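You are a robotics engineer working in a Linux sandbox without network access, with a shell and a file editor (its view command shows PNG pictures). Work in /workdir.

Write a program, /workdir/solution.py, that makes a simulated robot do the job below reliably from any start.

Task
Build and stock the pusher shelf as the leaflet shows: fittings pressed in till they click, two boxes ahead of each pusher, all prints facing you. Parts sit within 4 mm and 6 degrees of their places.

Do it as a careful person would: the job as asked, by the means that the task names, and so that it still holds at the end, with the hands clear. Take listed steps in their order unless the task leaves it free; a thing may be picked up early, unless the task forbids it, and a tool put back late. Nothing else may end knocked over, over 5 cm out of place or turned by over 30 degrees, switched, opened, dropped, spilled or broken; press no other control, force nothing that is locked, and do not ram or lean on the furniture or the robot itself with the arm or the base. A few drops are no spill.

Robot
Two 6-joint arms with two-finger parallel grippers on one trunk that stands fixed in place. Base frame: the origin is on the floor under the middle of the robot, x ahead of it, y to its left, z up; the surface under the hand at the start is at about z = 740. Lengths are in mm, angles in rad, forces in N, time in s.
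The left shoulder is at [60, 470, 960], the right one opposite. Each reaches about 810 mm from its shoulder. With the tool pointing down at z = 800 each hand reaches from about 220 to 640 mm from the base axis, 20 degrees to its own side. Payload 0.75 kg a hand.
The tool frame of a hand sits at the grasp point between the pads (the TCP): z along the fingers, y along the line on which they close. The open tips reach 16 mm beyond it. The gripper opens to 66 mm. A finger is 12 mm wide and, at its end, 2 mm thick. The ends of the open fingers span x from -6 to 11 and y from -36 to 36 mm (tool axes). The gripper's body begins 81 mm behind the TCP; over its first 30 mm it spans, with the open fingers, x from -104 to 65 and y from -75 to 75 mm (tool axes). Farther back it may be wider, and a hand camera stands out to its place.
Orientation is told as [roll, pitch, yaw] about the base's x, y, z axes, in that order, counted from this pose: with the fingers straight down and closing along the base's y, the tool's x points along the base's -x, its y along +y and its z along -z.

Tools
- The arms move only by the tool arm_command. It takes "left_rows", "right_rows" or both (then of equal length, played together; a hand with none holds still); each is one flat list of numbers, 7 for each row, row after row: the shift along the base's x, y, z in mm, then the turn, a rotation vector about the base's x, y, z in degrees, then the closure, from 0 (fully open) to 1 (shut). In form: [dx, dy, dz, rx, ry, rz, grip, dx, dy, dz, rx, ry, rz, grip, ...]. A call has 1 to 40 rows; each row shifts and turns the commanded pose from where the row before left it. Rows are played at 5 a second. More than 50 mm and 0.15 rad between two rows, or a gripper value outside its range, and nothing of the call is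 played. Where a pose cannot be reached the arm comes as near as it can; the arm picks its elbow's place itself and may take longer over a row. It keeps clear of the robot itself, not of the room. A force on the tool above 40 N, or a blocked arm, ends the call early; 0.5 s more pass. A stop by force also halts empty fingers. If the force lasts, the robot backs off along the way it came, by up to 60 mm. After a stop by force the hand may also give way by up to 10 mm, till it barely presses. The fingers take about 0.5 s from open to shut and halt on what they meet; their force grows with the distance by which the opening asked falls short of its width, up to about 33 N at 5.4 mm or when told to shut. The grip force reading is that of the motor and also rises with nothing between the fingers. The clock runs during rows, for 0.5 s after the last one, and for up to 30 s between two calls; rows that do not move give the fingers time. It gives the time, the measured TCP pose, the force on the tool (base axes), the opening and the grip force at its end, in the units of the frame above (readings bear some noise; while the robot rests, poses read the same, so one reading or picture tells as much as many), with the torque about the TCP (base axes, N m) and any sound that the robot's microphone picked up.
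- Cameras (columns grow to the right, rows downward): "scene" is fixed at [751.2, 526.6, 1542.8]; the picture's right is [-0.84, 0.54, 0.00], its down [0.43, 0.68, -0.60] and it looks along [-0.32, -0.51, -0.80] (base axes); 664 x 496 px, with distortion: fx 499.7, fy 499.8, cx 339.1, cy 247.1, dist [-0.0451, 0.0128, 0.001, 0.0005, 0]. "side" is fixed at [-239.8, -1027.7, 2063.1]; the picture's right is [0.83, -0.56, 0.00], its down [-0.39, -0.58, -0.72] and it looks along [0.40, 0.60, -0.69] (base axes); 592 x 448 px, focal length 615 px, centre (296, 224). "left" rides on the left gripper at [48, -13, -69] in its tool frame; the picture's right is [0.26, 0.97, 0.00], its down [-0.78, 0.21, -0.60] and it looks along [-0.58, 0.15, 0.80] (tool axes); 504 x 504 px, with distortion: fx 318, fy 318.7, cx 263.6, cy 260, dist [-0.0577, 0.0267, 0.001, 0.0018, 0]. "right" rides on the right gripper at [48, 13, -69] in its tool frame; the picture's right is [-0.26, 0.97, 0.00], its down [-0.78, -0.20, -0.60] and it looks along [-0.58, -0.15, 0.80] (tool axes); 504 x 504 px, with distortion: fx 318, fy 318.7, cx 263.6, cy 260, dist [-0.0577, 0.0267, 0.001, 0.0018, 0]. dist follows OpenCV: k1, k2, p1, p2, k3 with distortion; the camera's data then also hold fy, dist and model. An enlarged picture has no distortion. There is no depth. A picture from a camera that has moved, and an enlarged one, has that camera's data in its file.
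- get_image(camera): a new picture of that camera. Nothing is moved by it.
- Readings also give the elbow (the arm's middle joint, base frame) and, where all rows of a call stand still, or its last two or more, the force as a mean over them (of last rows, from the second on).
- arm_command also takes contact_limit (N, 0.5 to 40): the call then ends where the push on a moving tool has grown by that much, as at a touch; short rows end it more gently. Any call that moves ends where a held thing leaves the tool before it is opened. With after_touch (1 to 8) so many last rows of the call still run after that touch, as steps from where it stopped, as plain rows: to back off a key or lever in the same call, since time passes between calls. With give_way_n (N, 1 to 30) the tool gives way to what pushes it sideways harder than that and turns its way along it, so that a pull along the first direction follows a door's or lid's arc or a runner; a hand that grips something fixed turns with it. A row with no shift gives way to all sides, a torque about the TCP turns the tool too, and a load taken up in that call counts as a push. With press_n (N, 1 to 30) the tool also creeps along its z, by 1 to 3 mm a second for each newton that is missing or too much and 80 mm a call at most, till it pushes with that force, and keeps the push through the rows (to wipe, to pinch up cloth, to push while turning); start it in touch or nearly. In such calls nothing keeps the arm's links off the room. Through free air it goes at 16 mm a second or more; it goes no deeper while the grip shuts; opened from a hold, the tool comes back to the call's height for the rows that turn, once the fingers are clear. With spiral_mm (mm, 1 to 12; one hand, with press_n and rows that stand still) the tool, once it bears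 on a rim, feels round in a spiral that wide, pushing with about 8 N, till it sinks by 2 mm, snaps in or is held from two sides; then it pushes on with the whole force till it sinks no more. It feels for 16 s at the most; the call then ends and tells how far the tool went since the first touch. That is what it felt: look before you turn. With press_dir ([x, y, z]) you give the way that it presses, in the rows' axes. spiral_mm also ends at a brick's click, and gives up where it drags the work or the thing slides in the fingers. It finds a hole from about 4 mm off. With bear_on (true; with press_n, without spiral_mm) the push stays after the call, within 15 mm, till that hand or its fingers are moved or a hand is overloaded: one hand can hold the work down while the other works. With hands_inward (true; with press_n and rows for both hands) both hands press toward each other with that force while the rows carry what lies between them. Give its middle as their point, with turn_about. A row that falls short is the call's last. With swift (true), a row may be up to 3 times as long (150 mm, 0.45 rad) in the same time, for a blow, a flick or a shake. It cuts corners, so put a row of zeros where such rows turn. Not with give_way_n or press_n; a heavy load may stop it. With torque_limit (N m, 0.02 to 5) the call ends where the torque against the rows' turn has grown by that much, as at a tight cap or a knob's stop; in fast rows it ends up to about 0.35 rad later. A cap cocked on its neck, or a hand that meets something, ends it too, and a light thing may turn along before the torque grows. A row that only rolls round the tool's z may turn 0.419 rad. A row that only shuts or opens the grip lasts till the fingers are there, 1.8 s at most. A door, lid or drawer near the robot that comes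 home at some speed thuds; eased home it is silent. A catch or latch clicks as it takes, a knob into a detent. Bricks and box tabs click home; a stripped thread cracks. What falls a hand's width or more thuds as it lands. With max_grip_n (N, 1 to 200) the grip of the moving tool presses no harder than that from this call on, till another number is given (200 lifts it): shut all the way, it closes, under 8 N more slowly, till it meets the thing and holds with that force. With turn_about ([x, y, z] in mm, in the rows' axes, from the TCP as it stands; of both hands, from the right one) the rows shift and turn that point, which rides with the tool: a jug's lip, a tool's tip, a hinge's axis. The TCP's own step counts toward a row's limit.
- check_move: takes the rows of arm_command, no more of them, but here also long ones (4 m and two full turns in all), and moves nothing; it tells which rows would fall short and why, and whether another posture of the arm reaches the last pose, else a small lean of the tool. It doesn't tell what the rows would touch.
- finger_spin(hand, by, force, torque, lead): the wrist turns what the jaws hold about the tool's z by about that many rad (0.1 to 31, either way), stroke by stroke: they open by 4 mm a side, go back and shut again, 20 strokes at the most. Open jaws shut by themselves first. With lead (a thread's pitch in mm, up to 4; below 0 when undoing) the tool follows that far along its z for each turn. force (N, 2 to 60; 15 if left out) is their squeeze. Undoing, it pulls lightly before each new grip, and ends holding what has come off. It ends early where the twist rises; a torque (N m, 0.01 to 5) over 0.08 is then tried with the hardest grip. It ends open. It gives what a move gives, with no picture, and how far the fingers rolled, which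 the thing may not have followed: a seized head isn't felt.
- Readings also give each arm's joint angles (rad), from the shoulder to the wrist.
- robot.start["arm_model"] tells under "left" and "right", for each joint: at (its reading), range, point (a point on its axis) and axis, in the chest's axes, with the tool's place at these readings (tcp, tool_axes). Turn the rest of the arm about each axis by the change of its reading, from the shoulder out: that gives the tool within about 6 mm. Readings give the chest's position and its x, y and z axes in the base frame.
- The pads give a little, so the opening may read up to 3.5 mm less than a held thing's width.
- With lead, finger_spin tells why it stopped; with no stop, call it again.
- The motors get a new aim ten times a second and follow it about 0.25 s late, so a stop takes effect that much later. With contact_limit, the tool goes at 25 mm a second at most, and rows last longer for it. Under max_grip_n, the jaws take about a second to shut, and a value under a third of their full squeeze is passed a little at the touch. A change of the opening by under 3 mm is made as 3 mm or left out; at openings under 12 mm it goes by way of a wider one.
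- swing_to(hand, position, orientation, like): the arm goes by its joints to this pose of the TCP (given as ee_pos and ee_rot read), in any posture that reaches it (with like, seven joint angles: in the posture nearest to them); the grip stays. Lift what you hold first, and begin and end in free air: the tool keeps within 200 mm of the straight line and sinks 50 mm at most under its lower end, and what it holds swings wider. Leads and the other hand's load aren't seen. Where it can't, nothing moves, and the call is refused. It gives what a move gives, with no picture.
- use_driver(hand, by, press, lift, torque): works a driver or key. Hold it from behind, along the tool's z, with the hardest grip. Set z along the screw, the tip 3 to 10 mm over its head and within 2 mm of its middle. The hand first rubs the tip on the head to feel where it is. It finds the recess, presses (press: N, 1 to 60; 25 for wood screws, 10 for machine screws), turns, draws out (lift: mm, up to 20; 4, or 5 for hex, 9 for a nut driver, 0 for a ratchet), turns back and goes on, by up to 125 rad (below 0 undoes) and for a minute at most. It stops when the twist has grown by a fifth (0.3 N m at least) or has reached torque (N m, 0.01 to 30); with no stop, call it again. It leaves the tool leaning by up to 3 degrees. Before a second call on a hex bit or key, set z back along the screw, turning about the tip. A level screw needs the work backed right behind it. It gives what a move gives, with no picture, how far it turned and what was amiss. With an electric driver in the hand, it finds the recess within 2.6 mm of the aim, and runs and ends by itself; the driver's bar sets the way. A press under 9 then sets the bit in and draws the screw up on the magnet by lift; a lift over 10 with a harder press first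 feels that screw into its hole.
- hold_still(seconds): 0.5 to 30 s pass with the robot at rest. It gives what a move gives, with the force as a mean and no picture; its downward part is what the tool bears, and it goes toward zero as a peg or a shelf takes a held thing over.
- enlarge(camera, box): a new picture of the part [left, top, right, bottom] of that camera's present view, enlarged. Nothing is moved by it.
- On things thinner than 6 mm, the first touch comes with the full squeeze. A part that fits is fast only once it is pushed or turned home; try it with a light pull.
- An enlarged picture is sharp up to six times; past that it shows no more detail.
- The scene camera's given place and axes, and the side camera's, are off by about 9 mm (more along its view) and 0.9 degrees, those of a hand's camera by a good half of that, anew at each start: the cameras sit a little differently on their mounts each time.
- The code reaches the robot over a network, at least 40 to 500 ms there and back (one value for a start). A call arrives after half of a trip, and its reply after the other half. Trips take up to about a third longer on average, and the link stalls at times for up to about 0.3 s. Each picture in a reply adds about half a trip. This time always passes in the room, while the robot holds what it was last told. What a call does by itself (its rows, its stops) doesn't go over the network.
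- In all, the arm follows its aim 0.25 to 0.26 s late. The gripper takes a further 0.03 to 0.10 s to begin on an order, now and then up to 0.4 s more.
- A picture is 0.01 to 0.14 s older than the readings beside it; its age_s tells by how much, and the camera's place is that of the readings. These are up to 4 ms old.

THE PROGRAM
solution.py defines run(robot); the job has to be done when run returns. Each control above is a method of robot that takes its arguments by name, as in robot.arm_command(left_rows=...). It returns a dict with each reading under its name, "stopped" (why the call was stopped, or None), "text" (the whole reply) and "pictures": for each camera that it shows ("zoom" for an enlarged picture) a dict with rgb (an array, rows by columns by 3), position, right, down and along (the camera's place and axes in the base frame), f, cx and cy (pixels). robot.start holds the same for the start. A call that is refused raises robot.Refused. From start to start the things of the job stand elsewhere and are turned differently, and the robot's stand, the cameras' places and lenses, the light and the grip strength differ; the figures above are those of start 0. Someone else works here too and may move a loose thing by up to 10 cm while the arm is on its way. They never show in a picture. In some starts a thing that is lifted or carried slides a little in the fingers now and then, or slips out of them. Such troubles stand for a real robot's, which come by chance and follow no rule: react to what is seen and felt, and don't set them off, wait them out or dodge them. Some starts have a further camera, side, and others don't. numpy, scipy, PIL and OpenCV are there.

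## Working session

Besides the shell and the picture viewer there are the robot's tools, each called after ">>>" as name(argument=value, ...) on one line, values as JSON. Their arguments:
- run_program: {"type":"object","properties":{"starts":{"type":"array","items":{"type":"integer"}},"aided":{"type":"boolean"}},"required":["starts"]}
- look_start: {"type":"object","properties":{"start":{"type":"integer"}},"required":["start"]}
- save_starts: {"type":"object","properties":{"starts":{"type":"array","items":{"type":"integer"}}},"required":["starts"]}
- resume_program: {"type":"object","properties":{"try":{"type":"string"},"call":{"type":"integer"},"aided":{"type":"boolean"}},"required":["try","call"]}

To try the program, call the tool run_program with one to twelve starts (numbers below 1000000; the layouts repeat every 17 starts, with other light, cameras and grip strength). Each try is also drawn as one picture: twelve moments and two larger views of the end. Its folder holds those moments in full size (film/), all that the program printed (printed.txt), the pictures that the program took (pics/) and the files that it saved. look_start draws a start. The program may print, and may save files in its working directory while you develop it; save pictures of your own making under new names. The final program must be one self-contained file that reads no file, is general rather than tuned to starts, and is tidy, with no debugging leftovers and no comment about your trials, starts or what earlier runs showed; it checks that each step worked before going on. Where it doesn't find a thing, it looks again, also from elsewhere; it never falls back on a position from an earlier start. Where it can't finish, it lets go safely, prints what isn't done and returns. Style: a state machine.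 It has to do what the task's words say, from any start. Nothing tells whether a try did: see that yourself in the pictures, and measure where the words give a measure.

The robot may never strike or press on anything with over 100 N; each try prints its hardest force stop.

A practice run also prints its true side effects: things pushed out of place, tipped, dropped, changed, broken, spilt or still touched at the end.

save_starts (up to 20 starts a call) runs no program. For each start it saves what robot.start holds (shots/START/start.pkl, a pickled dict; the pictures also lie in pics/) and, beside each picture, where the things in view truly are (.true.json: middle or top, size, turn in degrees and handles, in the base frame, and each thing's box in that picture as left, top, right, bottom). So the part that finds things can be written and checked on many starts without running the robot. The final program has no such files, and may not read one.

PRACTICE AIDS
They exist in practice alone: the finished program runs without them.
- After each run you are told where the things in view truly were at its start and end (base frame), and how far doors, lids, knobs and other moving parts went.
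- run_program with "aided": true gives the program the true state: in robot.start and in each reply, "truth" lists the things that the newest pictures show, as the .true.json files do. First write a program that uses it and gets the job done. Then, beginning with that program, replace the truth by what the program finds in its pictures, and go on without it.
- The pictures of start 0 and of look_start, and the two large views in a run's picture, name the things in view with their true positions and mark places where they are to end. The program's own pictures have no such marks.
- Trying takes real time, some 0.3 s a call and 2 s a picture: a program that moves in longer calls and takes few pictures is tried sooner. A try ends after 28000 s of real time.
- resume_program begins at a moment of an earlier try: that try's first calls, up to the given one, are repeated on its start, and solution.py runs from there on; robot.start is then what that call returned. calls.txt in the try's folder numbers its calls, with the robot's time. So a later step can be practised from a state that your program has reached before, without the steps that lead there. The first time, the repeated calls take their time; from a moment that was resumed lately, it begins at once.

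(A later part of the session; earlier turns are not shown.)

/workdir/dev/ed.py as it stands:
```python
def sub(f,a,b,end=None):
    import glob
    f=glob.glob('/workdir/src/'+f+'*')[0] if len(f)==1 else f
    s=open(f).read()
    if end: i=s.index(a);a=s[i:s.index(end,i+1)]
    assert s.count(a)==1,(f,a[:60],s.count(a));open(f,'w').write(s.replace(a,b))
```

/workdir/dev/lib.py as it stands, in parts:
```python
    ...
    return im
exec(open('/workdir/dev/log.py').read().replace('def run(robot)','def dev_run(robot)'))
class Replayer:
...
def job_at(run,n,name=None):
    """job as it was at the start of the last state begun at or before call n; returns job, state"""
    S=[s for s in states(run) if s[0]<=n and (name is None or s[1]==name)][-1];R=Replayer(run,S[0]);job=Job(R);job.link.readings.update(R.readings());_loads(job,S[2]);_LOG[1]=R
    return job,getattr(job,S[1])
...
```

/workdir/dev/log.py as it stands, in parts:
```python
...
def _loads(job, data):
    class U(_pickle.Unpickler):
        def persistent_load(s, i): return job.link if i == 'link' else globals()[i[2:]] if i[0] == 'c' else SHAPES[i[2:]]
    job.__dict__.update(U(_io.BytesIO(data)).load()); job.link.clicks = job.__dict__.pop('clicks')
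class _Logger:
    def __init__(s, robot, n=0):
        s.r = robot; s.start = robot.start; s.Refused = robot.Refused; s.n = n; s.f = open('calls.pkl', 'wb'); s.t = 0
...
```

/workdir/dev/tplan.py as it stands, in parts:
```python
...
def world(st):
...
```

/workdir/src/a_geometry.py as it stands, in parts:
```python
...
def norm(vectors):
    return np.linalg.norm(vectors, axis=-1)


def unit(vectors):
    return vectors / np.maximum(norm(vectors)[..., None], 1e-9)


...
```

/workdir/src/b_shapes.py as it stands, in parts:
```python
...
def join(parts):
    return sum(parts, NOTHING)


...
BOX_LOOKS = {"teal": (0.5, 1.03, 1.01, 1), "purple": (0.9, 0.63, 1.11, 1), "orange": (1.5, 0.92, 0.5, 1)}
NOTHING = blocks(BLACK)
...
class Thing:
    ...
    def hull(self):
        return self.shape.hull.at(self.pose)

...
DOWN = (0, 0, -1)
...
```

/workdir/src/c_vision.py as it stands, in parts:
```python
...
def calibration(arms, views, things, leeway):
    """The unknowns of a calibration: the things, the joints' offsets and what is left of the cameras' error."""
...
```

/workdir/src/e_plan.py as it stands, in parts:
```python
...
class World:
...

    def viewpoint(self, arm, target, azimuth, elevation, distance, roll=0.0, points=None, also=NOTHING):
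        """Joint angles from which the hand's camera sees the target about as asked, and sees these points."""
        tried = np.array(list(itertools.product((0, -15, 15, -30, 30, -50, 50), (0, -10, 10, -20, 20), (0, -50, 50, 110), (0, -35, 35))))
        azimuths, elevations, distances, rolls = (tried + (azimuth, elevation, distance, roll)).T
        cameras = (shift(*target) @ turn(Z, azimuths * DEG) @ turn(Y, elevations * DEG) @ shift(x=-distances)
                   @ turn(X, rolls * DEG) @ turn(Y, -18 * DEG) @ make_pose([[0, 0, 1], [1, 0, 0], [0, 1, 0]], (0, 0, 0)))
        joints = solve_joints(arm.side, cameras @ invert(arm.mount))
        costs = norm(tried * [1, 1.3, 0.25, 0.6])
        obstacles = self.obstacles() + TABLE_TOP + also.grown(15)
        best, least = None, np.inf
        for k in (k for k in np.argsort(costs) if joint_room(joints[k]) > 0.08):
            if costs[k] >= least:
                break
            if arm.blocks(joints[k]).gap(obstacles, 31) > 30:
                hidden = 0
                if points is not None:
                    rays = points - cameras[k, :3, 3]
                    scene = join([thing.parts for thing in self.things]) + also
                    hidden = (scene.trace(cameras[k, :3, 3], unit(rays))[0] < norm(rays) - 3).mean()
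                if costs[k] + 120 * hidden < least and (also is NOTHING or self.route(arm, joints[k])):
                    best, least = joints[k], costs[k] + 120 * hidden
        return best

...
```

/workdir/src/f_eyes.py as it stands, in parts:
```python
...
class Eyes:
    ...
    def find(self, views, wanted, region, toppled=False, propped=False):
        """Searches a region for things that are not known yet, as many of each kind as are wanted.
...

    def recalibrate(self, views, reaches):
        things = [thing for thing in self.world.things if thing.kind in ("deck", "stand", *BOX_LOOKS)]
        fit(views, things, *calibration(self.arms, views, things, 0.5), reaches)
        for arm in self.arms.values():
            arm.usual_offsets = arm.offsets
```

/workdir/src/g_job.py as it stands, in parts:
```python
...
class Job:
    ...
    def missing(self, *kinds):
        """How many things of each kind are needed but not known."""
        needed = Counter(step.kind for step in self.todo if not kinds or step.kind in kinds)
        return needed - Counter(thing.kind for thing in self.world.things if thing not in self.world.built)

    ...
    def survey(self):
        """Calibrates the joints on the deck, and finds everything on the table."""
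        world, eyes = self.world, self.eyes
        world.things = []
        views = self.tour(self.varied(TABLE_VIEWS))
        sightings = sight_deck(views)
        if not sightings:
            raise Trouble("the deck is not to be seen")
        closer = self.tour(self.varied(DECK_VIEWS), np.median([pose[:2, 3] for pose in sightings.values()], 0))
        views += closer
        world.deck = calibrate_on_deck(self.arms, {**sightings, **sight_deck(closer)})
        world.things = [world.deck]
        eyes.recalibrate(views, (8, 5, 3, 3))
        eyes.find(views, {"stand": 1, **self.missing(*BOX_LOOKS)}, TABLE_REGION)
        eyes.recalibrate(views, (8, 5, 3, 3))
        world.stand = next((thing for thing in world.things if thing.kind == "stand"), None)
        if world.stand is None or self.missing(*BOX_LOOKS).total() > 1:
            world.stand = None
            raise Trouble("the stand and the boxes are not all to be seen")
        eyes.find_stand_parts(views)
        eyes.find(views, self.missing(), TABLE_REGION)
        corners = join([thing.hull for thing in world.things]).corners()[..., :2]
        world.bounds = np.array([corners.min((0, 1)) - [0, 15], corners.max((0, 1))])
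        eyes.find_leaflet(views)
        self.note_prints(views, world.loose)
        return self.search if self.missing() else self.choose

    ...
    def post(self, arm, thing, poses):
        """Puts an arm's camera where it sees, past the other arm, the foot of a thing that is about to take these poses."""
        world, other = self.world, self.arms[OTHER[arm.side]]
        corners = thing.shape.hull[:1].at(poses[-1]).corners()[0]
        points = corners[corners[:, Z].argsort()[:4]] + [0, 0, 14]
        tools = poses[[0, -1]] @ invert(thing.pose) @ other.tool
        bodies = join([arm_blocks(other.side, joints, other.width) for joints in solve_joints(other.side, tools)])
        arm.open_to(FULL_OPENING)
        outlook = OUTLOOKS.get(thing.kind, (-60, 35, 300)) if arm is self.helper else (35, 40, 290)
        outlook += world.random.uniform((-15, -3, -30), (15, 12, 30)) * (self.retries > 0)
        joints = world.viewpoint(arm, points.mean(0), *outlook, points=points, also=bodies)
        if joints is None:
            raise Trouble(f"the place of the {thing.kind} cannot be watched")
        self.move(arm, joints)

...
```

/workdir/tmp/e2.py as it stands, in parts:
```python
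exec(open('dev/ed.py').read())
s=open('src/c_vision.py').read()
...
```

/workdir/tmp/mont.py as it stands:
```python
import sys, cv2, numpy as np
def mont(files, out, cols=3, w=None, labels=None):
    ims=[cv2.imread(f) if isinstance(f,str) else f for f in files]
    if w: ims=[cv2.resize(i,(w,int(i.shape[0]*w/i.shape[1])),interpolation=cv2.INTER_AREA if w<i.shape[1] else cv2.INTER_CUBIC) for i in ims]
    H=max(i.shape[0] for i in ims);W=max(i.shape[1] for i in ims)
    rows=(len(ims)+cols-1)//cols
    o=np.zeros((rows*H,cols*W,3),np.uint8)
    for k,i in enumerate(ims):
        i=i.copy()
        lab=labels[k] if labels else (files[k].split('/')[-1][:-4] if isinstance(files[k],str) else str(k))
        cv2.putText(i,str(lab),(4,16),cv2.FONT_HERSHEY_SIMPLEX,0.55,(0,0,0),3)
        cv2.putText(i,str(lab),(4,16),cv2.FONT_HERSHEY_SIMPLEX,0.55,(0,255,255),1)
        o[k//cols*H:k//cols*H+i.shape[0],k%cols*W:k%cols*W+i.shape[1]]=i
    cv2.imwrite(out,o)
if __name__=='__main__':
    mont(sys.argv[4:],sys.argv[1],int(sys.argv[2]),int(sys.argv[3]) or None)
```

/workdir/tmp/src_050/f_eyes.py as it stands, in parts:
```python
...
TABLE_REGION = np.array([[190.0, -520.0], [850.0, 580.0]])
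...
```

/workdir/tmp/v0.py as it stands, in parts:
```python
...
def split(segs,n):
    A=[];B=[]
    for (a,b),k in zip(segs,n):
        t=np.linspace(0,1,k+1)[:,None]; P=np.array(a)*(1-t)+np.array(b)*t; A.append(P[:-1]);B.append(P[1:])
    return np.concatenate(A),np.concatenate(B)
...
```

View /workdir/tmp/a.png

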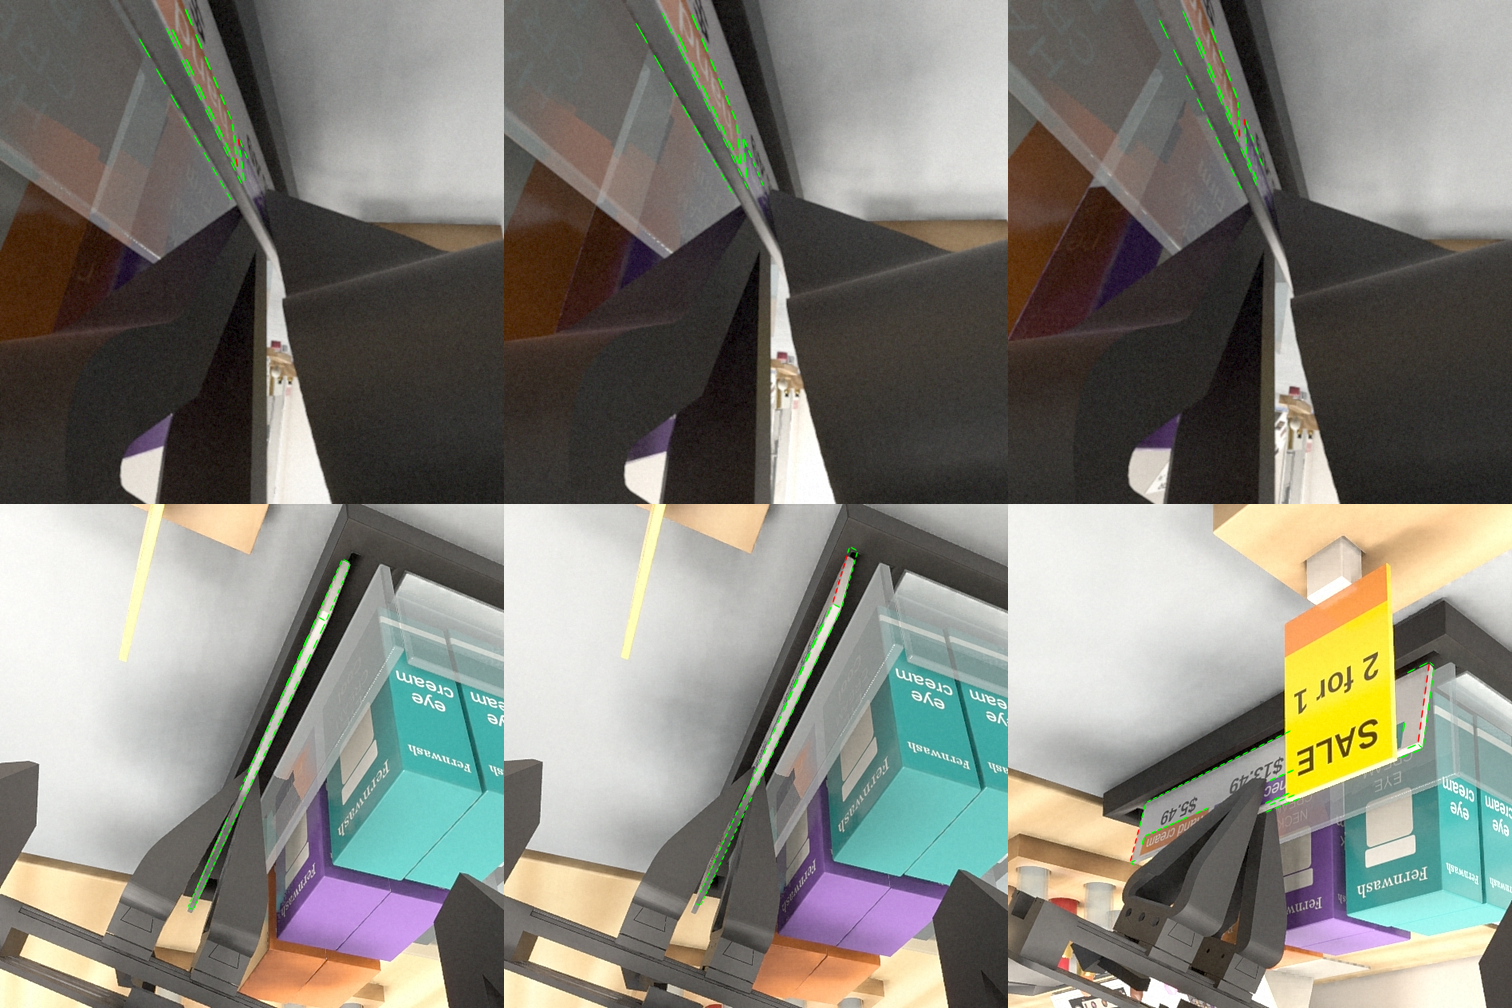

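```bash
cd /workdir; export OMP_NUM_THREADS=1 OPENBLAS_NUM_THREADS=1; python3 - <<'EOF'
exec(open('dev/ed.py').read())
sub('e','''roll=0.0, points=None, also=NOTHING):
        """Joint angles from which the hand's camera sees the target about as asked, and sees these points."""''','''roll=0.0, points=None, face=DOWN, also=NOTHING):
        """Joint angles from which the hand's camera sees the target about as asked: these points, and a face not edge on."""''')
sub('e','''        costs = norm(tried * [1, 1.3, 0.25, 0.6])
''','''        costs = norm(tried * [1, 1.3, 0.25, 0.6]) + 400 * np.maximum(0.35 - abs(unit(cameras[:, :3, 3] - target) @ face), 0)
''')
sub('g','''        joints = world.viewpoint(arm, points.mean(0), *outlook, points=points, also=bodies)''','''        face = poses[-1, :3, thing.shape.hull.halves[-1].argmin()]
        joints = world.viewpoint(arm, points.mean(0), *outlook, points=points, face=face, also=bodies)''')
EOF
grep -n "^def job_at" -A10 dev/lib.py; sed -n 104,124p dev/lib.py; head -8 runs/050_start67/log.txt | cut -c1-100
```

```text
121:def job_at(run,n,name=None):
122-    """job as it was at the start of the last state begun at or before call n; returns job, state"""
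123-    S=[s for s in states(run) if s[0]<=n and (name is None or s[1]==name)][-1];R=Replayer(run,S[0]);job=Job(R);job.link.readings.update(R.readings());_loads(job,S[2]);_LOG[1]=R
124-    return job,getattr(job,S[1])
125-def load_sv(st):
126-    V,K=pickle.load(open(f'/workdir/tmp/sv{st}.pkl','rb'));L=[]
127-    for d in V:
128-        v=View.__new__(View);v.__dict__.update(d);v.image=v.image.astype(np.float32);v.others=NOTHING;L.append(v)
129-    return L,[Thing(*k) for k in K]
130-
131-def upto(run,n,name=None,nth=1):
class Replayer:
    """plays the logged replies back, from a call number on"""
    Refused=ZeroDivisionError
    def __init__(s,run,n=None):
        s.C=calls(run);s.n0=s.C[0][1].get('n',0);s.n=s.n0 if n is None else n;s.start=first_start(run);s.t=0
    def readings(s):
        rd={}
        for c in s.C[:s.n-s.n0+1]: rd.update(c[2])
        return rd
    def __getattr__(s,name):
        def f(**kw):
            s.n+=1
            if s.n-s.n0>=len(s.C): raise StopIteration
            c=s.C[s.n-s.n0]
            if c[0]!=name: raise StopIteration(f'diverged at {s.n}: {name} vs {c[0]}')
            return c[2]
        return f
def job_at(run,n,name=None):
    """job as it was at the start of the last state begun at or before call n; returns job, state"""
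    S=[s for s in states(run) if s[0]<=n and (name is None or s[1]==name)][-1];R=Replayer(run,S[0]);job=Job(R);job.link.readings.update(R.readings());_loads(job,S[2]);_LOG[1]=R
    return job,getattr(job,S[1])
[0 t=0] calibrate 
[14 t=18] survey 
  TROUBLE in survey the stand and the boxes are not all to be seen
[64 t=107] recover 
[64 t=107] calibrate 
[78 t=139] survey 
     deck [498.1  15.4 748. ] -84 
     purple [357.3 360.5 781. ] 41 
```

```bash
cd /workdir; export OMP_NUM_THREADS=1 OPENBLAS_NUM_THREADS=1; python3 - <<'EOF'
s=open('dev/log.py').read()
s=s.replace("job.link.clicks = job.__dict__.pop('clicks')\n","job.link.clicks = job.__dict__.pop('clicks')\n    job.__dict__.setdefault('lost', {}); job.eyes.__dict__.setdefault('misses', Counter()); job.world.__dict__.setdefault('setbacks', 0)\n")
open('dev/log.py','w').write(s)
EOF
cat > dev/tsurvey.py <<'EOF'
exec(open('/workdir/dev/lib.py').read())
import os
for run in sys.argv[1:]:
    job,st=job_at(run,14,'survey');t0=time.time();G={}
    mo=candidates
    def candidates(chart,kind,rests,count):
        r=mo(chart,kind,rests,count);G.setdefault(kind,r);return r
    try: r=st().__name__
    except (Trouble,StopIteration) as e: r='TROUBLE '+str(e)
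    candidates=mo
    w=job.world;print(run,r,dict(job.missing()),'unread',len(job.unread),'%.0fs'%(time.time()-t0),' '.join('%s:%s'%(k[:2],','.join('%d'%(100*m) for m in sorted([m for m,t in G[k] if t in w.things or 1],reverse=True)[:4])) for k in G if k in('stand',*BOX_LOOKS)),flush=True)
EOF
(timeout 570 python3 dev/tsurvey.py 050_start{67,66,68,69,70,71} 048_start{51,52,54,55} > tmp/p1.txt 2>&1 &  timeout 570 python3 dev/tsurvey.py 050_start{74,73,76,77,78,81} 048_start{58,59,62,63} > tmp/p2.txt 2>&1; wait); cat tmp/p1.txt tmp/p2.txt | cut -c1-200
```

```text
050_start67 TROUBLE the stand and the boxes are not all to be seen {'track': 3, 'divider': 4, 'fence': 1, 'orange': 1, 'strip': 1, 'flag': 1} unread 0 21s st:25,25,22,14 te:34,30,11,10 pu:43,32,16,13 
050_start66 choose {} unread 1 43s st:68,19,17,16 te:65,63,15,11 pu:82,63,18,13 or:71,69,13,8
050_start68 choose {} unread 0 42s st:63,31,21,13 te:87,72,12,10 pu:87,67,16,12 or:78,76,16,7
050_start69 choose {} unread 0 39s st:47,25,19,10 te:46,33,14,13 pu:56,32,15,12 or:57,32,13,9
050_start70 choose {} unread 0 41s st:62,22,22,22 te:73,70,12,12 pu:76,59,15,14 or:72,67,13,11
050_start71 choose {} unread 2 40s st:47,46,16,15 te:54,37,19,17 pu:64,51,12,10 or:72,50,24,17
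048_start51 choose {} unread 0 39s st:59,38,33,32 te:84,78,14,13 pu:82,69,14,10 or:76,73,10,9
048_start52 choose {} unread 0 41s st:63,26,25,14 te:73,68,15,14 pu:79,69,11,9 or:77,49,17,11
048_start54 choose {} unread 2 42s st:64,38,34,13 te:58,54,16,13 pu:68,56,13,12 or:71,55,47,17
048_start55 choose {} unread 0 39s st:69,43,39,37 te:65,59,11,9 pu:62,57,14,13 or:76,66,15,9
050_start74 choose {} unread 0 43s st:34,32,13,9 te:50,48,11,9 pu:62,40,11,10 or:91,50,21,11
050_start73 choose {} unread 0 43s st:69,33,10,9 te:84,71,16,12 pu:87,79,10,9 or:93,71,12,10
050_start76 choose {} unread 0 39s st:66,15,14,11 te:84,65,13,10 pu:74,61,23,9 or:71,66,11,10
050_start77 choose {} unread 0 40s st:61,43,30,16 te:80,76,13,12 pu:65,56,20,20 or:78,60,12,10
050_start78 choose {} unread 1 39s st:54,13,12,11 te:68,67,18,17 pu:71,56,12,12 or:82,57,10,9
050_start81 search {'divider': 1} unread 0 40s st:55,36,34,34 te:75,75,14,13 pu:74,71,17,10 or:76,70,12,12
048_start58 choose {} unread 0 38s st:51,14,12,10 te:81,68,15,8 pu:83,73,14,11 or:69,64,11,10
048_start59 choose {} unread 0 42s st:68,15,14,10 te:88,66,15,11 pu:73,54,17,9 or:72,63,12,8
048_start62 choose {} unread 0 41s st:56,36,28,12 te:73,60,29,11 pu:89,52,16,15 or:73,71,12,9
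048_start63 choose {} unread 0 37s st:60,33,31,31 te:66,55,10,9 pu:74,72,22,17 or:73,70,13,13
```

```bash
cd /workdir; export OMP_NUM_THREADS=1 OPENBLAS_NUM_THREADS=1; python3 - <<'EOF'
exec(open('dev/ed.py').read())
sub('g','''        eyes.recalibrate(views, (8, 5, 3, 3))
        eyes.find(views, {"stand": 1, **self.missing(*BOX_LOOKS)}, TABLE_REGION)
        eyes.recalibrate(views, (8, 5, 3, 3))
        world.stand = next((thing for thing in world.things if thing.kind == "stand"), None)
''','''        eyes.recalibrate(views)
        for _ in range(3):
            if wanted := self.missing(*BOX_LOOKS) + Counter(stand=int(world.stand is None)):
                eyes.find(views, wanted, TABLE_REGION)
                eyes.recalibrate(views)
                world.stand = next((thing for thing in world.things if thing.kind == "stand"), None)
''')
sub('f','''    def recalibrate(self, views, reaches):
''','''    def recalibrate(self, views):
        """Calibrates the arms on the things that show best."""
''')
sub('f','''calibration(self.arms, views, things, 0.5), reaches)''','''calibration(self.arms, views, things, 0.5), (8, 5, 3, 3))''')
EOF
python3 dev/tsurvey.py 050_start67; sed -n 7,26p runs/050_start67/log.txt | cut -c1-100; python3 dev/brief.py 050_start76 380 640 1 | cut -c1-200 | head -30; grep "slide_deck\|stroke" runs/050_start76/log.txt | sed 's/  */ /g' | cut -c1-150 | head -70
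```

```text
050_start67 choose {} unread 0 43s te:34,30,11,10 pu:43,32,16,13 or:56,28,11,11 st:25,25,22,14
     deck [498.1  15.4 748. ] -84 
     purple [357.3 360.5 781. ] 41 
     orange [416.3 239.6 781. ] 166 
     teal [313.9 261.4 781. ] 75 
     orange [ 348.5 -174.   781. ] -44 
     teal [ 309.5 -282.3  781. ] 136 
     stand [324.5  53.  747.5] -89 
     fence [343.7  83.5 771.5] -89 
     strip [303.7  82.5 764. ] -89 
     flag [327.3 -59.  778.5] -89 
     divider [536.2 214.  753.5] 89 
     divider [579.9 279.  745.7] -78 
     divider [518.6 168.2 753.5] 87 
     divider [631.2 364.4 745.7] -89 
     purple [ 374.8 -278.2  781. ] -103 
     track [ 649.4 -264.9  755.8] 105 
     track [ 610.9 -199.   755.8] 87 
     track [ 542.5 -145.7  755.8] -88 
     leaflet [794.8   5.2 868.8] -87 
     offsets [array([-0.5, -0.5,  0.2,  1.2, -0.6, -1.7]), array([-2.2,  0.1, -1.1,  4.4,  3.2,  2.2

 381:slide_deck P-6@15.3 384 take_weight [0 -10 -6.6 -2.7 -10.3 0] F [-0.1 -0.9 -6.5]
[398 t=854] reach deck None score -6 [(right, 41, 45)] h1 h1
 408:slide_deck P-7@18.1 411 take_weight [0 -9.9 -6.6 7.2 -1.9 0] F [2.2 0.3 -7.2]
[421 t=895] reach deck None score -1 [(right, 41, 23)] h2 h0
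 429:slide_deck P-7@15.5 432 take_weight [0 -9.7 -6.2 3.4 -7.1 0] F [2.9 0.6 -6.7]
[440 t=929] reach deck None score 1 [(right, 41, 23)] h1 h1
 450:slide_deck P-6@15.6 453 take_weight [0 -9.7 -6.2 3 -7.6 0] F [-0.1 0.1 -6.4]
[461 t=963] reach deck None score 1 [(right, 41, 30)] h1 h2
 471:slide_deck P-7@17.2 474 take_weight [0 -9.9 -6.5 3.6 -9.4 0] F [-4.4 -3.6 -6.8]
[484 t=1003] reach deck None score -3 [(right, 41, 30)] h2 h2
 494:slide_deck !!slide_deck the deck does not come to its place
 494:recover
 497:search
[536 t=1113] reach deck None score 3 [(right, 41, 23)] h2 h1
 546:slide_deck P-7@15.5 549 take_weight [0 -9.8 -6.3 2.3 -8 0] F [1.4 0.7 -6.7]
[557 t=1176] reach deck None score 4 [(right, 41, 23)] h1 h0
 565:slide_deck P-9@15.5 568 take_weight [0 -9.7 -6.3 1.4 -8.5 0] F [5 2.5 -8.8]
[576 t=1207] reach deck None score 9 [(right, 41, 15)] h2 h1
 585:slide_deck P-6@15.9 588 take_weight [0 -9.6 -6 0.6 -5.5 0] F [6.4 3.4 -6]
[600 t=1245] reach deck None score 11 [(right, 41, 15)] h2 h1
 609:slide_deck P-8@14.8 612 take_weight [0 -9.3 -5.8 -1.8 -5.2 0] F [1.9 1.2 -7.5]
[626 t=1287] reach deck None score 15 [(right, 41, 15)] h2 h3
 638:slide_deck
[218 t=563] slide_deck left grip 9.5 [-14.1 83.8 13. ] lean 15 587,70,-3 -> 583,23,-3
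 223 stroke 592,59,-4 z1.2 lead 1 tips [ 1. -0.5 3.4] w 9.2 F [-8.7 9.1 -1.9] Tz -0.03 sh 0.63
 225 stroke 594,33,-2 z0.8 lead 1 tips [0.8 0.4 3.7] w 9.2 F [-8.6 11.2 -1.6] Tz -0.05 sh 0.63
 227 stroke 593,31,-2 z0.8 lead 0 tips [0.7 0.4 3.8] w 9.2 F [ 7.1 -1.8 -3.4] Tz 0.18 sh 0.63
 229 stroke 593,30,-1 z0.8 lead -1 tips [0.7 0.3 3.8] w 9.2 F [10.7 -1.3 -2.3] Tz 0.27 sh 0.63
 231 stroke 592,29,-1 z0.6 lead -2 tips [0.6 0.2 3.9] w 9.4 F [ 1.9 3.6 -3. ] Tz 0.34 sh 0.63
[245 t=608] slide_deck left grip 41 [-70.2 50. 13. ] lean 15 589,27,-0 -> 589,27,-10
 250 stroke 593,35,-4 z1.0 lead -0 tips [-0.2 -0.2 1.4] w 41.0 F [-9. 6.5 -2.8] Tz 0.32 sh 0.79
 252 stroke 598,38,-7 z0.1 lead -1 tips [-0.2 -0.1 1.4] w 41.0 F [-9.6 9. -1.8] Tz 0.49 sh 0.82
 254 stroke 598,37,-8 z0.2 lead -1 tips [-0.1 -0.2 1.4] w 41.0 F [-3.6 5.6 -1.4] Tz 0.58 sh 0.81
 256 stroke 596,35,-7 z0.3 lead -4 tips [-0.2 -1.2 1.5] w 41.6 F [-8. 8.4 -2.6] Tz 0.59 sh 0.80
 258 stroke 596,34,-7 z0.6 lead -6 tips [-0.2 -1.9 1.5] w 42.2 F [-9.1 9.7 -2.8] Tz 0.55 sh 0.81
[274 t=655] slide_deck left grip 9.5 [-14.1 83.8 13.6] lean 23 595,35,-7 -> 586,-5,-7
 279 stroke 599,26,-6 z1.0 lead 0 tips [0.5 0.4 1.6] w 9.2 F [-8.8 10.3 -1.4] Tz -0.16 sh 0.76
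 281 stroke 599,7,-5 z0.9 lead -0 tips [0.5 0.4 1.8] w 9.2 F [-6.9 11.1 -0.4] Tz 0.12 sh 0.74
 283 stroke 599,8,-5 z0.9 lead -1 tips [ 0.5 -0.6 1.8] w 9.4 F [-2.8 7.5 5.1] Tz 0.49 sh 0.76
 285 stroke 596,2,-5 z0.7 lead -2 tips [ 0.5 -0.6 1.9] w 9.6 F [ 3.6 2.9 -4.4] Tz 0.53 sh 0.75
 287 stroke 591,-4,-6 z0.9 lead -3 tips [ 0.5 -0.6 2.1] w 9.6 F [ 7.3 -1.2 -5.4] Tz 0.48 sh 0.76
[305 t=706] slide_deck right grip 25.7 [-70.2 -75.6 13. ] lean 15 590,-5,-6 -> 590,-5,-15
 310 stroke 586,0,-10 z2.0 lead -0 tips [ 2.4 -0.7 -0.7] w 26.4 F [-5.5 -6.4 -4. ] Tz 0.35 sh 0.72
 312 stroke 583,5,-13 z1.9 lead -1 tips [ 1.7 -0.7 0. ] w 26.4 F [-6.3 -4.3 -3.6] Tz 0.62 sh 0.67
 314 stroke 583,5,-13 z2.0 lead -3 tips [ 2.2 -1. -0.3] w 26.8 F [-6.2 -4.1 -3.2] Tz 0.62 sh 0.69
 316 stroke 583,3,-13 z1.0 lead -4 tips [1.6 0.5 3.1] w 27.2 F [-3.3 -0.6 -3.4] Tz 0.61 sh 0.71
 318 stroke 584,2,-13 z0.7 lead -6 tips [2.1 0.4 2.5] w 27.6 F [-8.1 -4.6 -2.1] Tz 0.68 sh 0.73
[335 t=756] slide_deck left grip 9.5 [-70.2 83.8 12.4] lean 8 582,3,-13 -> 582,3,-22
 340 stroke 587,6,-16 z1.0 lead -0 tips [1.1 0.2 1. ] w 9.4 F [-7.5 6.1 -2.6] Tz 0.39 sh 0.66
 342 stroke 591,10,-18 z1.2 lead -3 tips [ 0.9 -0.8 0.6] w 10.0 F [-8.8 7.1 -0.9] Tz 0.59 sh 0.63
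 344 stroke 592,9,-19 z1.4 lead -5 tips [ 1. -0.8 0.1] w 10.4 F [-5.9 5.6 -1. ] Tz 0.61 sh 0.65
 346 stroke 592,9,-19 z1.4 lead -7 tips [ 0.8 -0.8 0.3] w 10.8 F [0.4 3.3 1. ] Tz 0.61 sh 0.74
 348 stroke 591,9,-19 z1.5 lead -10 tips [ 0.7 -0.6 0.3] w 11.6 F [ 9.7 -3.8 -1.6] Tz 0.63 sh 0.65
[362 t=801] slide_deck left grip 8.2 [-109.9 30. 12.4] lean 8 590,9,-19 -> 590,9,-28
 367 stroke 593,8,-21 z2.2 lead -2 tips [-0.4 2.6 3.3] w 8.4 F [-6.7 5.2 -2.8] Tz 0.16 sh 0.83
[381 t=831] slide_deck left grip 9.5 [-14.1 83.8 14.2] lean 30 594,12,-21 -> 584,-15,-25
 386 stroke 596,6,-21 z1.6 lead 1 tips [-1.5 -0.6 2.3] w 9.2 F [-7.9 10.2 -1.1] Tz -0.12 sh 0.75
 388 stroke 594,-4,-22 z2.2 lead -0 tips [ 0.7 0.6 -0.1] w 9.2 F [-7.8 10.6 -1.1] Tz 0.09 sh 0.76
 390 stroke 593,-9,-23 z2.5 lead -1 tips [0.5 0.5 0.1] w 9.2 F [-7. 8.6 -1.5] Tz 0.3 sh 0.76
 392 stroke 593,-11,-24 z2.6 lead -2 tips [0.3 0.3 0.4] w 9.4 F [ 9.2 -2.5 -4.9] Tz 0.28 sh 0.75
 394 stroke 592,-12,-24 z1.8 lead -2 tips [0.3 0.2 0.7] w 9.6 F [12.1 -4.2 -6. ] Tz 0.37 sh 0.77
[408 t=877] slide_deck right grip 41 [-14.1 -40. 15.2] lean 45 593,-10,-24 -> 584,-30,-28
 413 stroke 584,-23,-23 z1.0 lead 1 tips [0.5 0.8 1.9] w 40.8 F [ 7.3 7.3 -8.1] Tz 0.04 sh 0.78
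 415 stroke 582,-27,-25 z1.0 lead -1 tips [0.5 0.3 2.1] w 40.8 F [ 6. 5.3 -8.6] Tz 0.61 sh 0.78
 417 stroke 582,-28,-27 z0.9 lead -2 tips [0.6 0.4 2.3] w 41.0 F [ 4.7 3.3 -9. ] Tz 0.64 sh 0.77
[429 t=913] slide_deck right grip 41 [-14.1 -40. 13.6] lean 23 581,-27,-27 -> 581,-27,-67
 434 stroke 582,-26,-27 z0.2 lead -3 tips [-0.5 0.6 2.5] w 41.2 F [ 9.9 5.9 -6.2] Tz 0.46 sh 0.75
 436 stroke 586,-18,-28 z-0.3 lead -14 tips [-6.7 -2.4 13. ] w 0.0 F [-1.6 -1.1 -1. ] Tz -0.04 sh 0.53
[450 t=946] slide_deck right grip 41 [-14.1 -40. 13.6] lean 23 580,-26,-29 -> 580,-26,-71
 455 stroke 579,-24,-30 z0.3 lead -2 tips [-0.5 2.9 2.5] w 41.0 F [ 9.1 5.9 -4.9] Tz 0.48 sh 0.75
 457 stroke 578,-25,-31 z0.5 lead -14 tips [-3.6 9.9 10.8] w 0.0 F [-2.6 -2.4 -0.4] Tz -0.03 sh 0.71
[471 t=985] slide_deck right grip 41 [-14.1 -20. 14.2] lean 30 577,-24,-31 -> 577,-24,-40
 476 stroke 574,-25,-33 z1.2 lead -1 tips [ 0.5 -2.9 2.3] w 40.8 F [ 7.3 4.2 -7.8] Tz 0.34 sh 0.74
 478 stroke 573,-20,-38 z2.5 lead -3 tips [ 0.6 -2.5 2.7] w 41.0 F [-5.1 -3. -7.7] Tz 0.09 sh 0.74
 480 stroke 574,-20,-40 z0.9 lead -3 tips [ 0.6 -2.3 2.6] w 41.0 F [-5.9 -3.3 -1.2] Tz 0.26 sh 0.74
[494 t=1024] slide_deck right grip 41 [ 42. -20. 14.2] lean 30 573,-19,-40 -> 536,-135,-90
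 TROUBLE in slide_deck the deck does not come to its place
[546 t=1160] slide_deck right grip 41 [ 42. -40. 13.6] lean 23 572,-20,-39 -> 548,-150,-90
 551 stroke 572,-21,-41 z0.9 lead -2 tips [0.3 1.2 1.7] w 41.0 F [10. 5.8 -5.7] Tz 0.4 sh 0.72
 553 stroke 570,-22,-43 z1.1 lead -13 tips [-4.3 1.9 10.1] w 0.0 F [-1.2 -1.2 0. ] Tz -0.06 sh 0.76
[565 t=1190] slide_deck right grip 41 [ 42. -40. 13.6] lean 23 568,-22,-43 -> 548,-150,-90
 570 stroke 567,-22,-45 z0.7 lead -3 tips [-0.1 0.8 2.1] w 41.2 F [ 8.3 5. -7. ] Tz 0.44 sh 0.71
 572 stroke 564,-23,-47 z0.9 lead -13 tips [-4.7 3.3 13.5] w 0.0 F [-1.1 -1.4 -0.4] Tz 0.0 sh 0.75
[585 t=1223] slide_deck right grip 41 [ 42. -40. 13.] lean 15 563,-23,-47 -> 548,-150,-90
 590 stroke 562,-23,-49 z0.7 lead -2 tips [-0. 0.6 2. ] w 41.2 F [ 7.8 4. -5.7] Tz 0.47 sh 0.70
 592 stroke 559,-21,-57 z0.8 lead -4 tips [0.3 1.8 1.8] w 41.8 F [ 9.1 6.8 -5.6] Tz 0.43 sh 0.72
 594 stroke 556,-19,-65 z0.6 lead -7 tips [0.3 2.6 1.9] w 42.4 F [ 7.9 7.8 -5.3] Tz 0.57 sh 0.72
 596 stroke 556,-17,-70 z0.6 lead -14 tips [ 3.7 8.6 13.4] w 0.0 F [-2.4 -3.3 0.1] Tz -0.02 sh 0.70
[609 t=1261] slide_deck right grip 41 [ 42. -40. 13.] lean 15 554,-16,-70 -> 548,-150,-90
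 614 stroke 551,-15,-73 z0.5 lead -1 tips [-0.2 -0.3 2.4] w 41.0 F [ 3.7 3.4 -7.6] Tz 0.18 sh 0.70
 616 stroke 547,-9,-80 z0.8 lead -1 tips [-0.6 -0.3 2.9] w 40.8 F [-8.3 -8.1 -3.6] Tz 0.42 sh 0.68
 618 stroke 546,-7,-86 z0.6 lead -4 tips [-0.4 0.5 3.4] w 41.4 F [-8. -5.8 -4.1] Tz 0.42 sh 0.69
 620 stroke 544,-22,-88 z0.3 lead -5 tips [0.6 1.1 3.5] w 41.6 F [ 4.6 10.7 -6.2] Tz 0.37 sh 0.70
```

```bash
cd /workdir; export OMP_NUM_THREADS=1 OPENBLAS_NUM_THREADS=1; sed -n 240,262p runs/050_start68/log.txt | cut -c1-160 | sed 's/  */ /g'; n=$(grep -n "TROUBLE in drag" -B6 runs/050_start68/log.txt | grep -o "\[[0-9]* t=.*drag" | grep -o "[0-9]*" | head -1); python3 dev/raw.py 050_start68 $n $((n+6)) | cut -c1-200; grep -c "drag" runs/04[5-9]*/log.txt runs/05*/log.txt | grep -v ":0"; grep -n "def joint_room" -A8 src/a_geometry.py; grep -n "def raised" -A14 src/a_geometry.py
```

```text
 heard snap
 386 push F [ 2. 3.4 10.6] tip [481. -46.6 797.8]
 387 ease F [2.6 3.2 1.5] tip [481. -46.3 797.9]
[388 t=682] step_done 
[388 t=682] choose 
[388 t=682] reach divider None score 17 at [621.3 57. 745.7] legs [('left', 0, 130)]
 try 76 [ 3. -2.1 0. ] try 73 [ 2.9 -0.8 0. ] try 77 [ 3.1 -0.2 0. ] 392 measure di76 d=[ 0.1 -0.2 0. 0. 0. 0. ] drift [0 0 0 1 1 1
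 394 home_in 0 moves left [ 1.4 1.4 -0. ]
 395 home_in 0 moves left [-0.5 1.1 -1.9]
 396 touch_down F [-7.4 5.4 3.6] tip [635.8 47.9 750.9]
[396 t=696] drag 
 397 push F [-0.8 0.7 8. ] tip [636.4 48.4 750.4]
 TROUBLE in drag the left arm cannot reach that far
[397 t=698] recover 
 TROUBLE in recover the left arm cannot reach that far
[398 t=700] recover 
[401 t=704] search 
[409 t=719] choose 
[409 t=719] reach divider None score 19 at [593.5 78.5 745.7] legs [('left', 0, 119)]
 try 82 [-0.6 0.4 0. ] 412 measure di82 d=[-0. 0. 0. 0. -0. -0.] drift [ 0 -1 0 2 2 1] 0.0s
 416 home_in 2 moves left [0.4 0.1 3.2]
 417 home_in 0 moves left [-0.8 0.4 -2. ]
 418 touch_down F [-3.9 3.6 3.4] tip [610.1 79.1 750.8]
396 l 2 [ 0.3 -0.6 -2.3 -0.1 -0.1 -0. ] g1.00 pos [625.3  54.3 760.7] F [-7.4  5.4  3.6] w 0.0   
397 l 7 [ -7.9   5.6 -18.6   1.6   2.3   0. ] g1.00 pos [625.8  54.8 760.2] F [-0.8  0.7  8. ] w 0.0   
398 l 1 [0. 0. 0. 0. 0. 0.] g0.85 pos [628.6  54.8 764.1] F [-0.4 -0.8  1.9] w 9.8   
399 l 1 [0. 0. 0. 0. 0. 0.] g0.70 pos [630.3  55.1 766.9] F [0.  0.4 3.1] w 19.2   
400 r 1 [0. 0. 0. 0. 0. 0.] g0.85 pos [ 330.2 -398.9 1046.6] F [ 2.   0.8 -0.2] w 10.0   
401 l 6 [-35.   25.1  56.8  -0.7  -0.4   0.3] g0.70 pos [582.6  88.4 781.5] F [ 5.5 -4.9 -4.1] w 19.8   
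402 l 1 [0. 0. 0. 0. 0. 0.] g0.00 pos [582.8  88.8 781.6] F [ 0.4  0.9 -1.2] w 65.6   
runs/048_start51/log.txt:3
runs/048_start52/log.txt:1
runs/048_start55/log.txt:1
runs/048_start63/log.txt:1
runs/050_start68/log.txt:3
runs/050_start69/log.txt:1
runs/050_start77/log.txt:1
runs/050_start78/log.txt:1
148:def joint_room(joints):
149-    """How far the joint nearest to an end of its working range is from it; below zero when beyond."""
150-    return np.minimum(joints - JOINT_LOW, JOINT_HIGH - joints).min(-1)
151-
152-
153-def raised(side, tool, height):
154-    """A tool pose lifted, and drawn toward the shoulder as far as the arm's length demands."""
155-    wrist = apply(tool, (0, 0, -HAND_LENGTH)) + (0, 0, height) - SHOULDER[side]
156-    excess = np.maximum(norm(wrist[..., :2]) - np.sqrt(590.0 ** 2 - wrist[..., Z] ** 2), 0)
153:def raised(side, tool, height):
154-    """A tool pose lifted, and drawn toward the shoulder as far as the arm's length demands."""
155-    wrist = apply(tool, (0, 0, -HAND_LENGTH)) + (0, 0, height) - SHOULDER[side]
156-    excess = np.maximum(norm(wrist[..., :2]) - np.sqrt(590.0 ** 2 - wrist[..., Z] ** 2), 0)
157-    return shift(*np.moveaxis(-excess[..., None] * unit(wrist[..., :2]), -1, 0), height) @ tool
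158-
159-
160-def jacobian(side, joints, point):
161-    """How each joint shifts a point of the tool frame and turns the tool."""
162-    poses = tool_pose(side, joints + np.vstack([np.zeros(6), 1e-5 * np.eye(6)])) @ shift(*point)
163-    return difference(poses[0], poses[1:]).T / 1e-5
```

```bash
cd /workdir; python3 - <<'EOF'
import glob,re,numpy as np
out={}
for f in sorted(glob.glob('runs/04[89]*/log.txt')+glob.glob('runs/050*/log.txt')):
    kind=None;L=open(f).read().split('\n');st=None;last=None
    for l in L:
        if l.startswith('['):
            w=l.split();
            if st=='check' and last is not None: out.setdefault((kind,w[2]),[]).append(last)
            st=w[2];last=None
            if st=='reach': kind='box' if w[3] in('teal','purple','orange') else w[3]
        elif 'sight [' in l: last=np.array(l[l.rindex('[')+1:l.rindex(']')].split(),float)
for k,v in out.items():
    v=np.array(v);print(k,len(v),'z',np.round(np.percentile(v[:,2],[0,10,50,90,97,100]),1),'xy',np.round(np.percentile(abs(v[:,:2]).max(1),[50,90,100]),1),'ang',np.round(np.percentile(np.linalg.norm(v[:,3:],axis=1),[50,90,100]),1))
EOF
ls runs/050_start70; cat dev/chk.py | head -30
```

```text
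('box', 'step_done') 108 z [-0.6 -0.1  0.3  1.   1.9  2.1] xy [0.8 1.9 3.7] ang [0.5 1.3 6.4]
('box', 'choose') 2 z [0.3 0.4 0.7 1.  1.1 1.1] xy [7.6 8.4 8.6] ang [5.3 5.6 5.7]
('strip', 'choose') 2 z [-5.8 -4.4  1.3  7.1  8.1  8.5] xy [ 9.  10.5 10.8] ang [15.3 23.5 25.5]
('strip', 'step_done') 15 z [0.7 0.9 1.4 1.7 1.9 2. ] xy [0.9 1.5 1.9] ang [4.6 5.8 6.2]
('strip', 'press_home') 5 z [1.5 2.4 4.4 8.  9.1 9.6] xy [2.8 5.5 6.1] ang [ 5.6 11.2 14.8]
('track', 'choose') 3 z [2.9 3.  3.2 5.  5.3 5.4] xy [4.7 6.5 6.9] ang [1.9 8.1 9.6]
('divider', 'press_home') 2 z [3.5 3.6 4.2 4.8 4.9 4.9] xy [3.4 4.8 5.1] ang [ 8.7 12.6 13.5]
('divider', 'check') 2 z [4.1 4.1 4.2 4.2 4.2 4.2] xy [3.4 3.5 3.5] ang [16.  16.1 16.1]
('divider', 'choose') 1 z [4.1 4.1 4.1 4.1 4.1 4.1] xy [3.2 3.2 3.2] ang [15.8 15.8 15.8]
('track', 'press_home') 2 z [2.9 2.9 3.  3.  3.  3. ] xy [5.4 5.6 5.6] ang [2. 2. 2.]
('track', 'check') 1 z [3. 3. 3. 3. 3. 3.] xy [5.2 5.2 5.2] ang [1.8 1.8 1.8]
calls.pkl
calls.txt
film
film.png
log.txt
pics
printed.txt
solution.py
states.pkl
exec(open('/workdir/dev/lib.py').read())
for d in sorted(glob.glob(f'/workdir/runs/{sys.argv[1]}_start*'),key=start_no):
    L=open(d+'/log.txt').read();st=start_no(d);T=list(map(true_thing,truths(st%17)));K=[]
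    import re
    for l in L.split('\n'):
        m=re.match(r'\s+(\w+) \[(.*?)\] (-?\d+) ?(UNREAD)?$',l)
        if m: K.append((m[1],np.array(m[2].split(),float),int(m[3]),m[4]))
    o=[];E=[]
    for t in T:
        c=[k for k in K if k[0]==t.kind]
        k=min(c,key=lambda k:norm(k[1]-t.middle)) if c else None
        if k is None or norm(k[1]-t.middle)>20: o.append('MISS '+t.kind+str(t.middle));continue
        K=[x for x in K if x is not k];E.append(k[1]-t.middle);a=abs(wrap(k[2]*DEG-yaw_of(t.pose)))/DEG
        if t.kind=='divider' and t.pose[2,2]>.9: a=min(a,180-a)
        if a>5 or k[3]: o.append('%s yaw%d %s'%(t.kind,a,k[3] or ''))
    print(st,'sd',np.std(E,0) if E else None,o,'extra',[(k[0],k[1]) for k in K if k[0] not in('stand','flag')],re.findall(r'cpu \d+|TROUBLE.*|Error.*',L))
```

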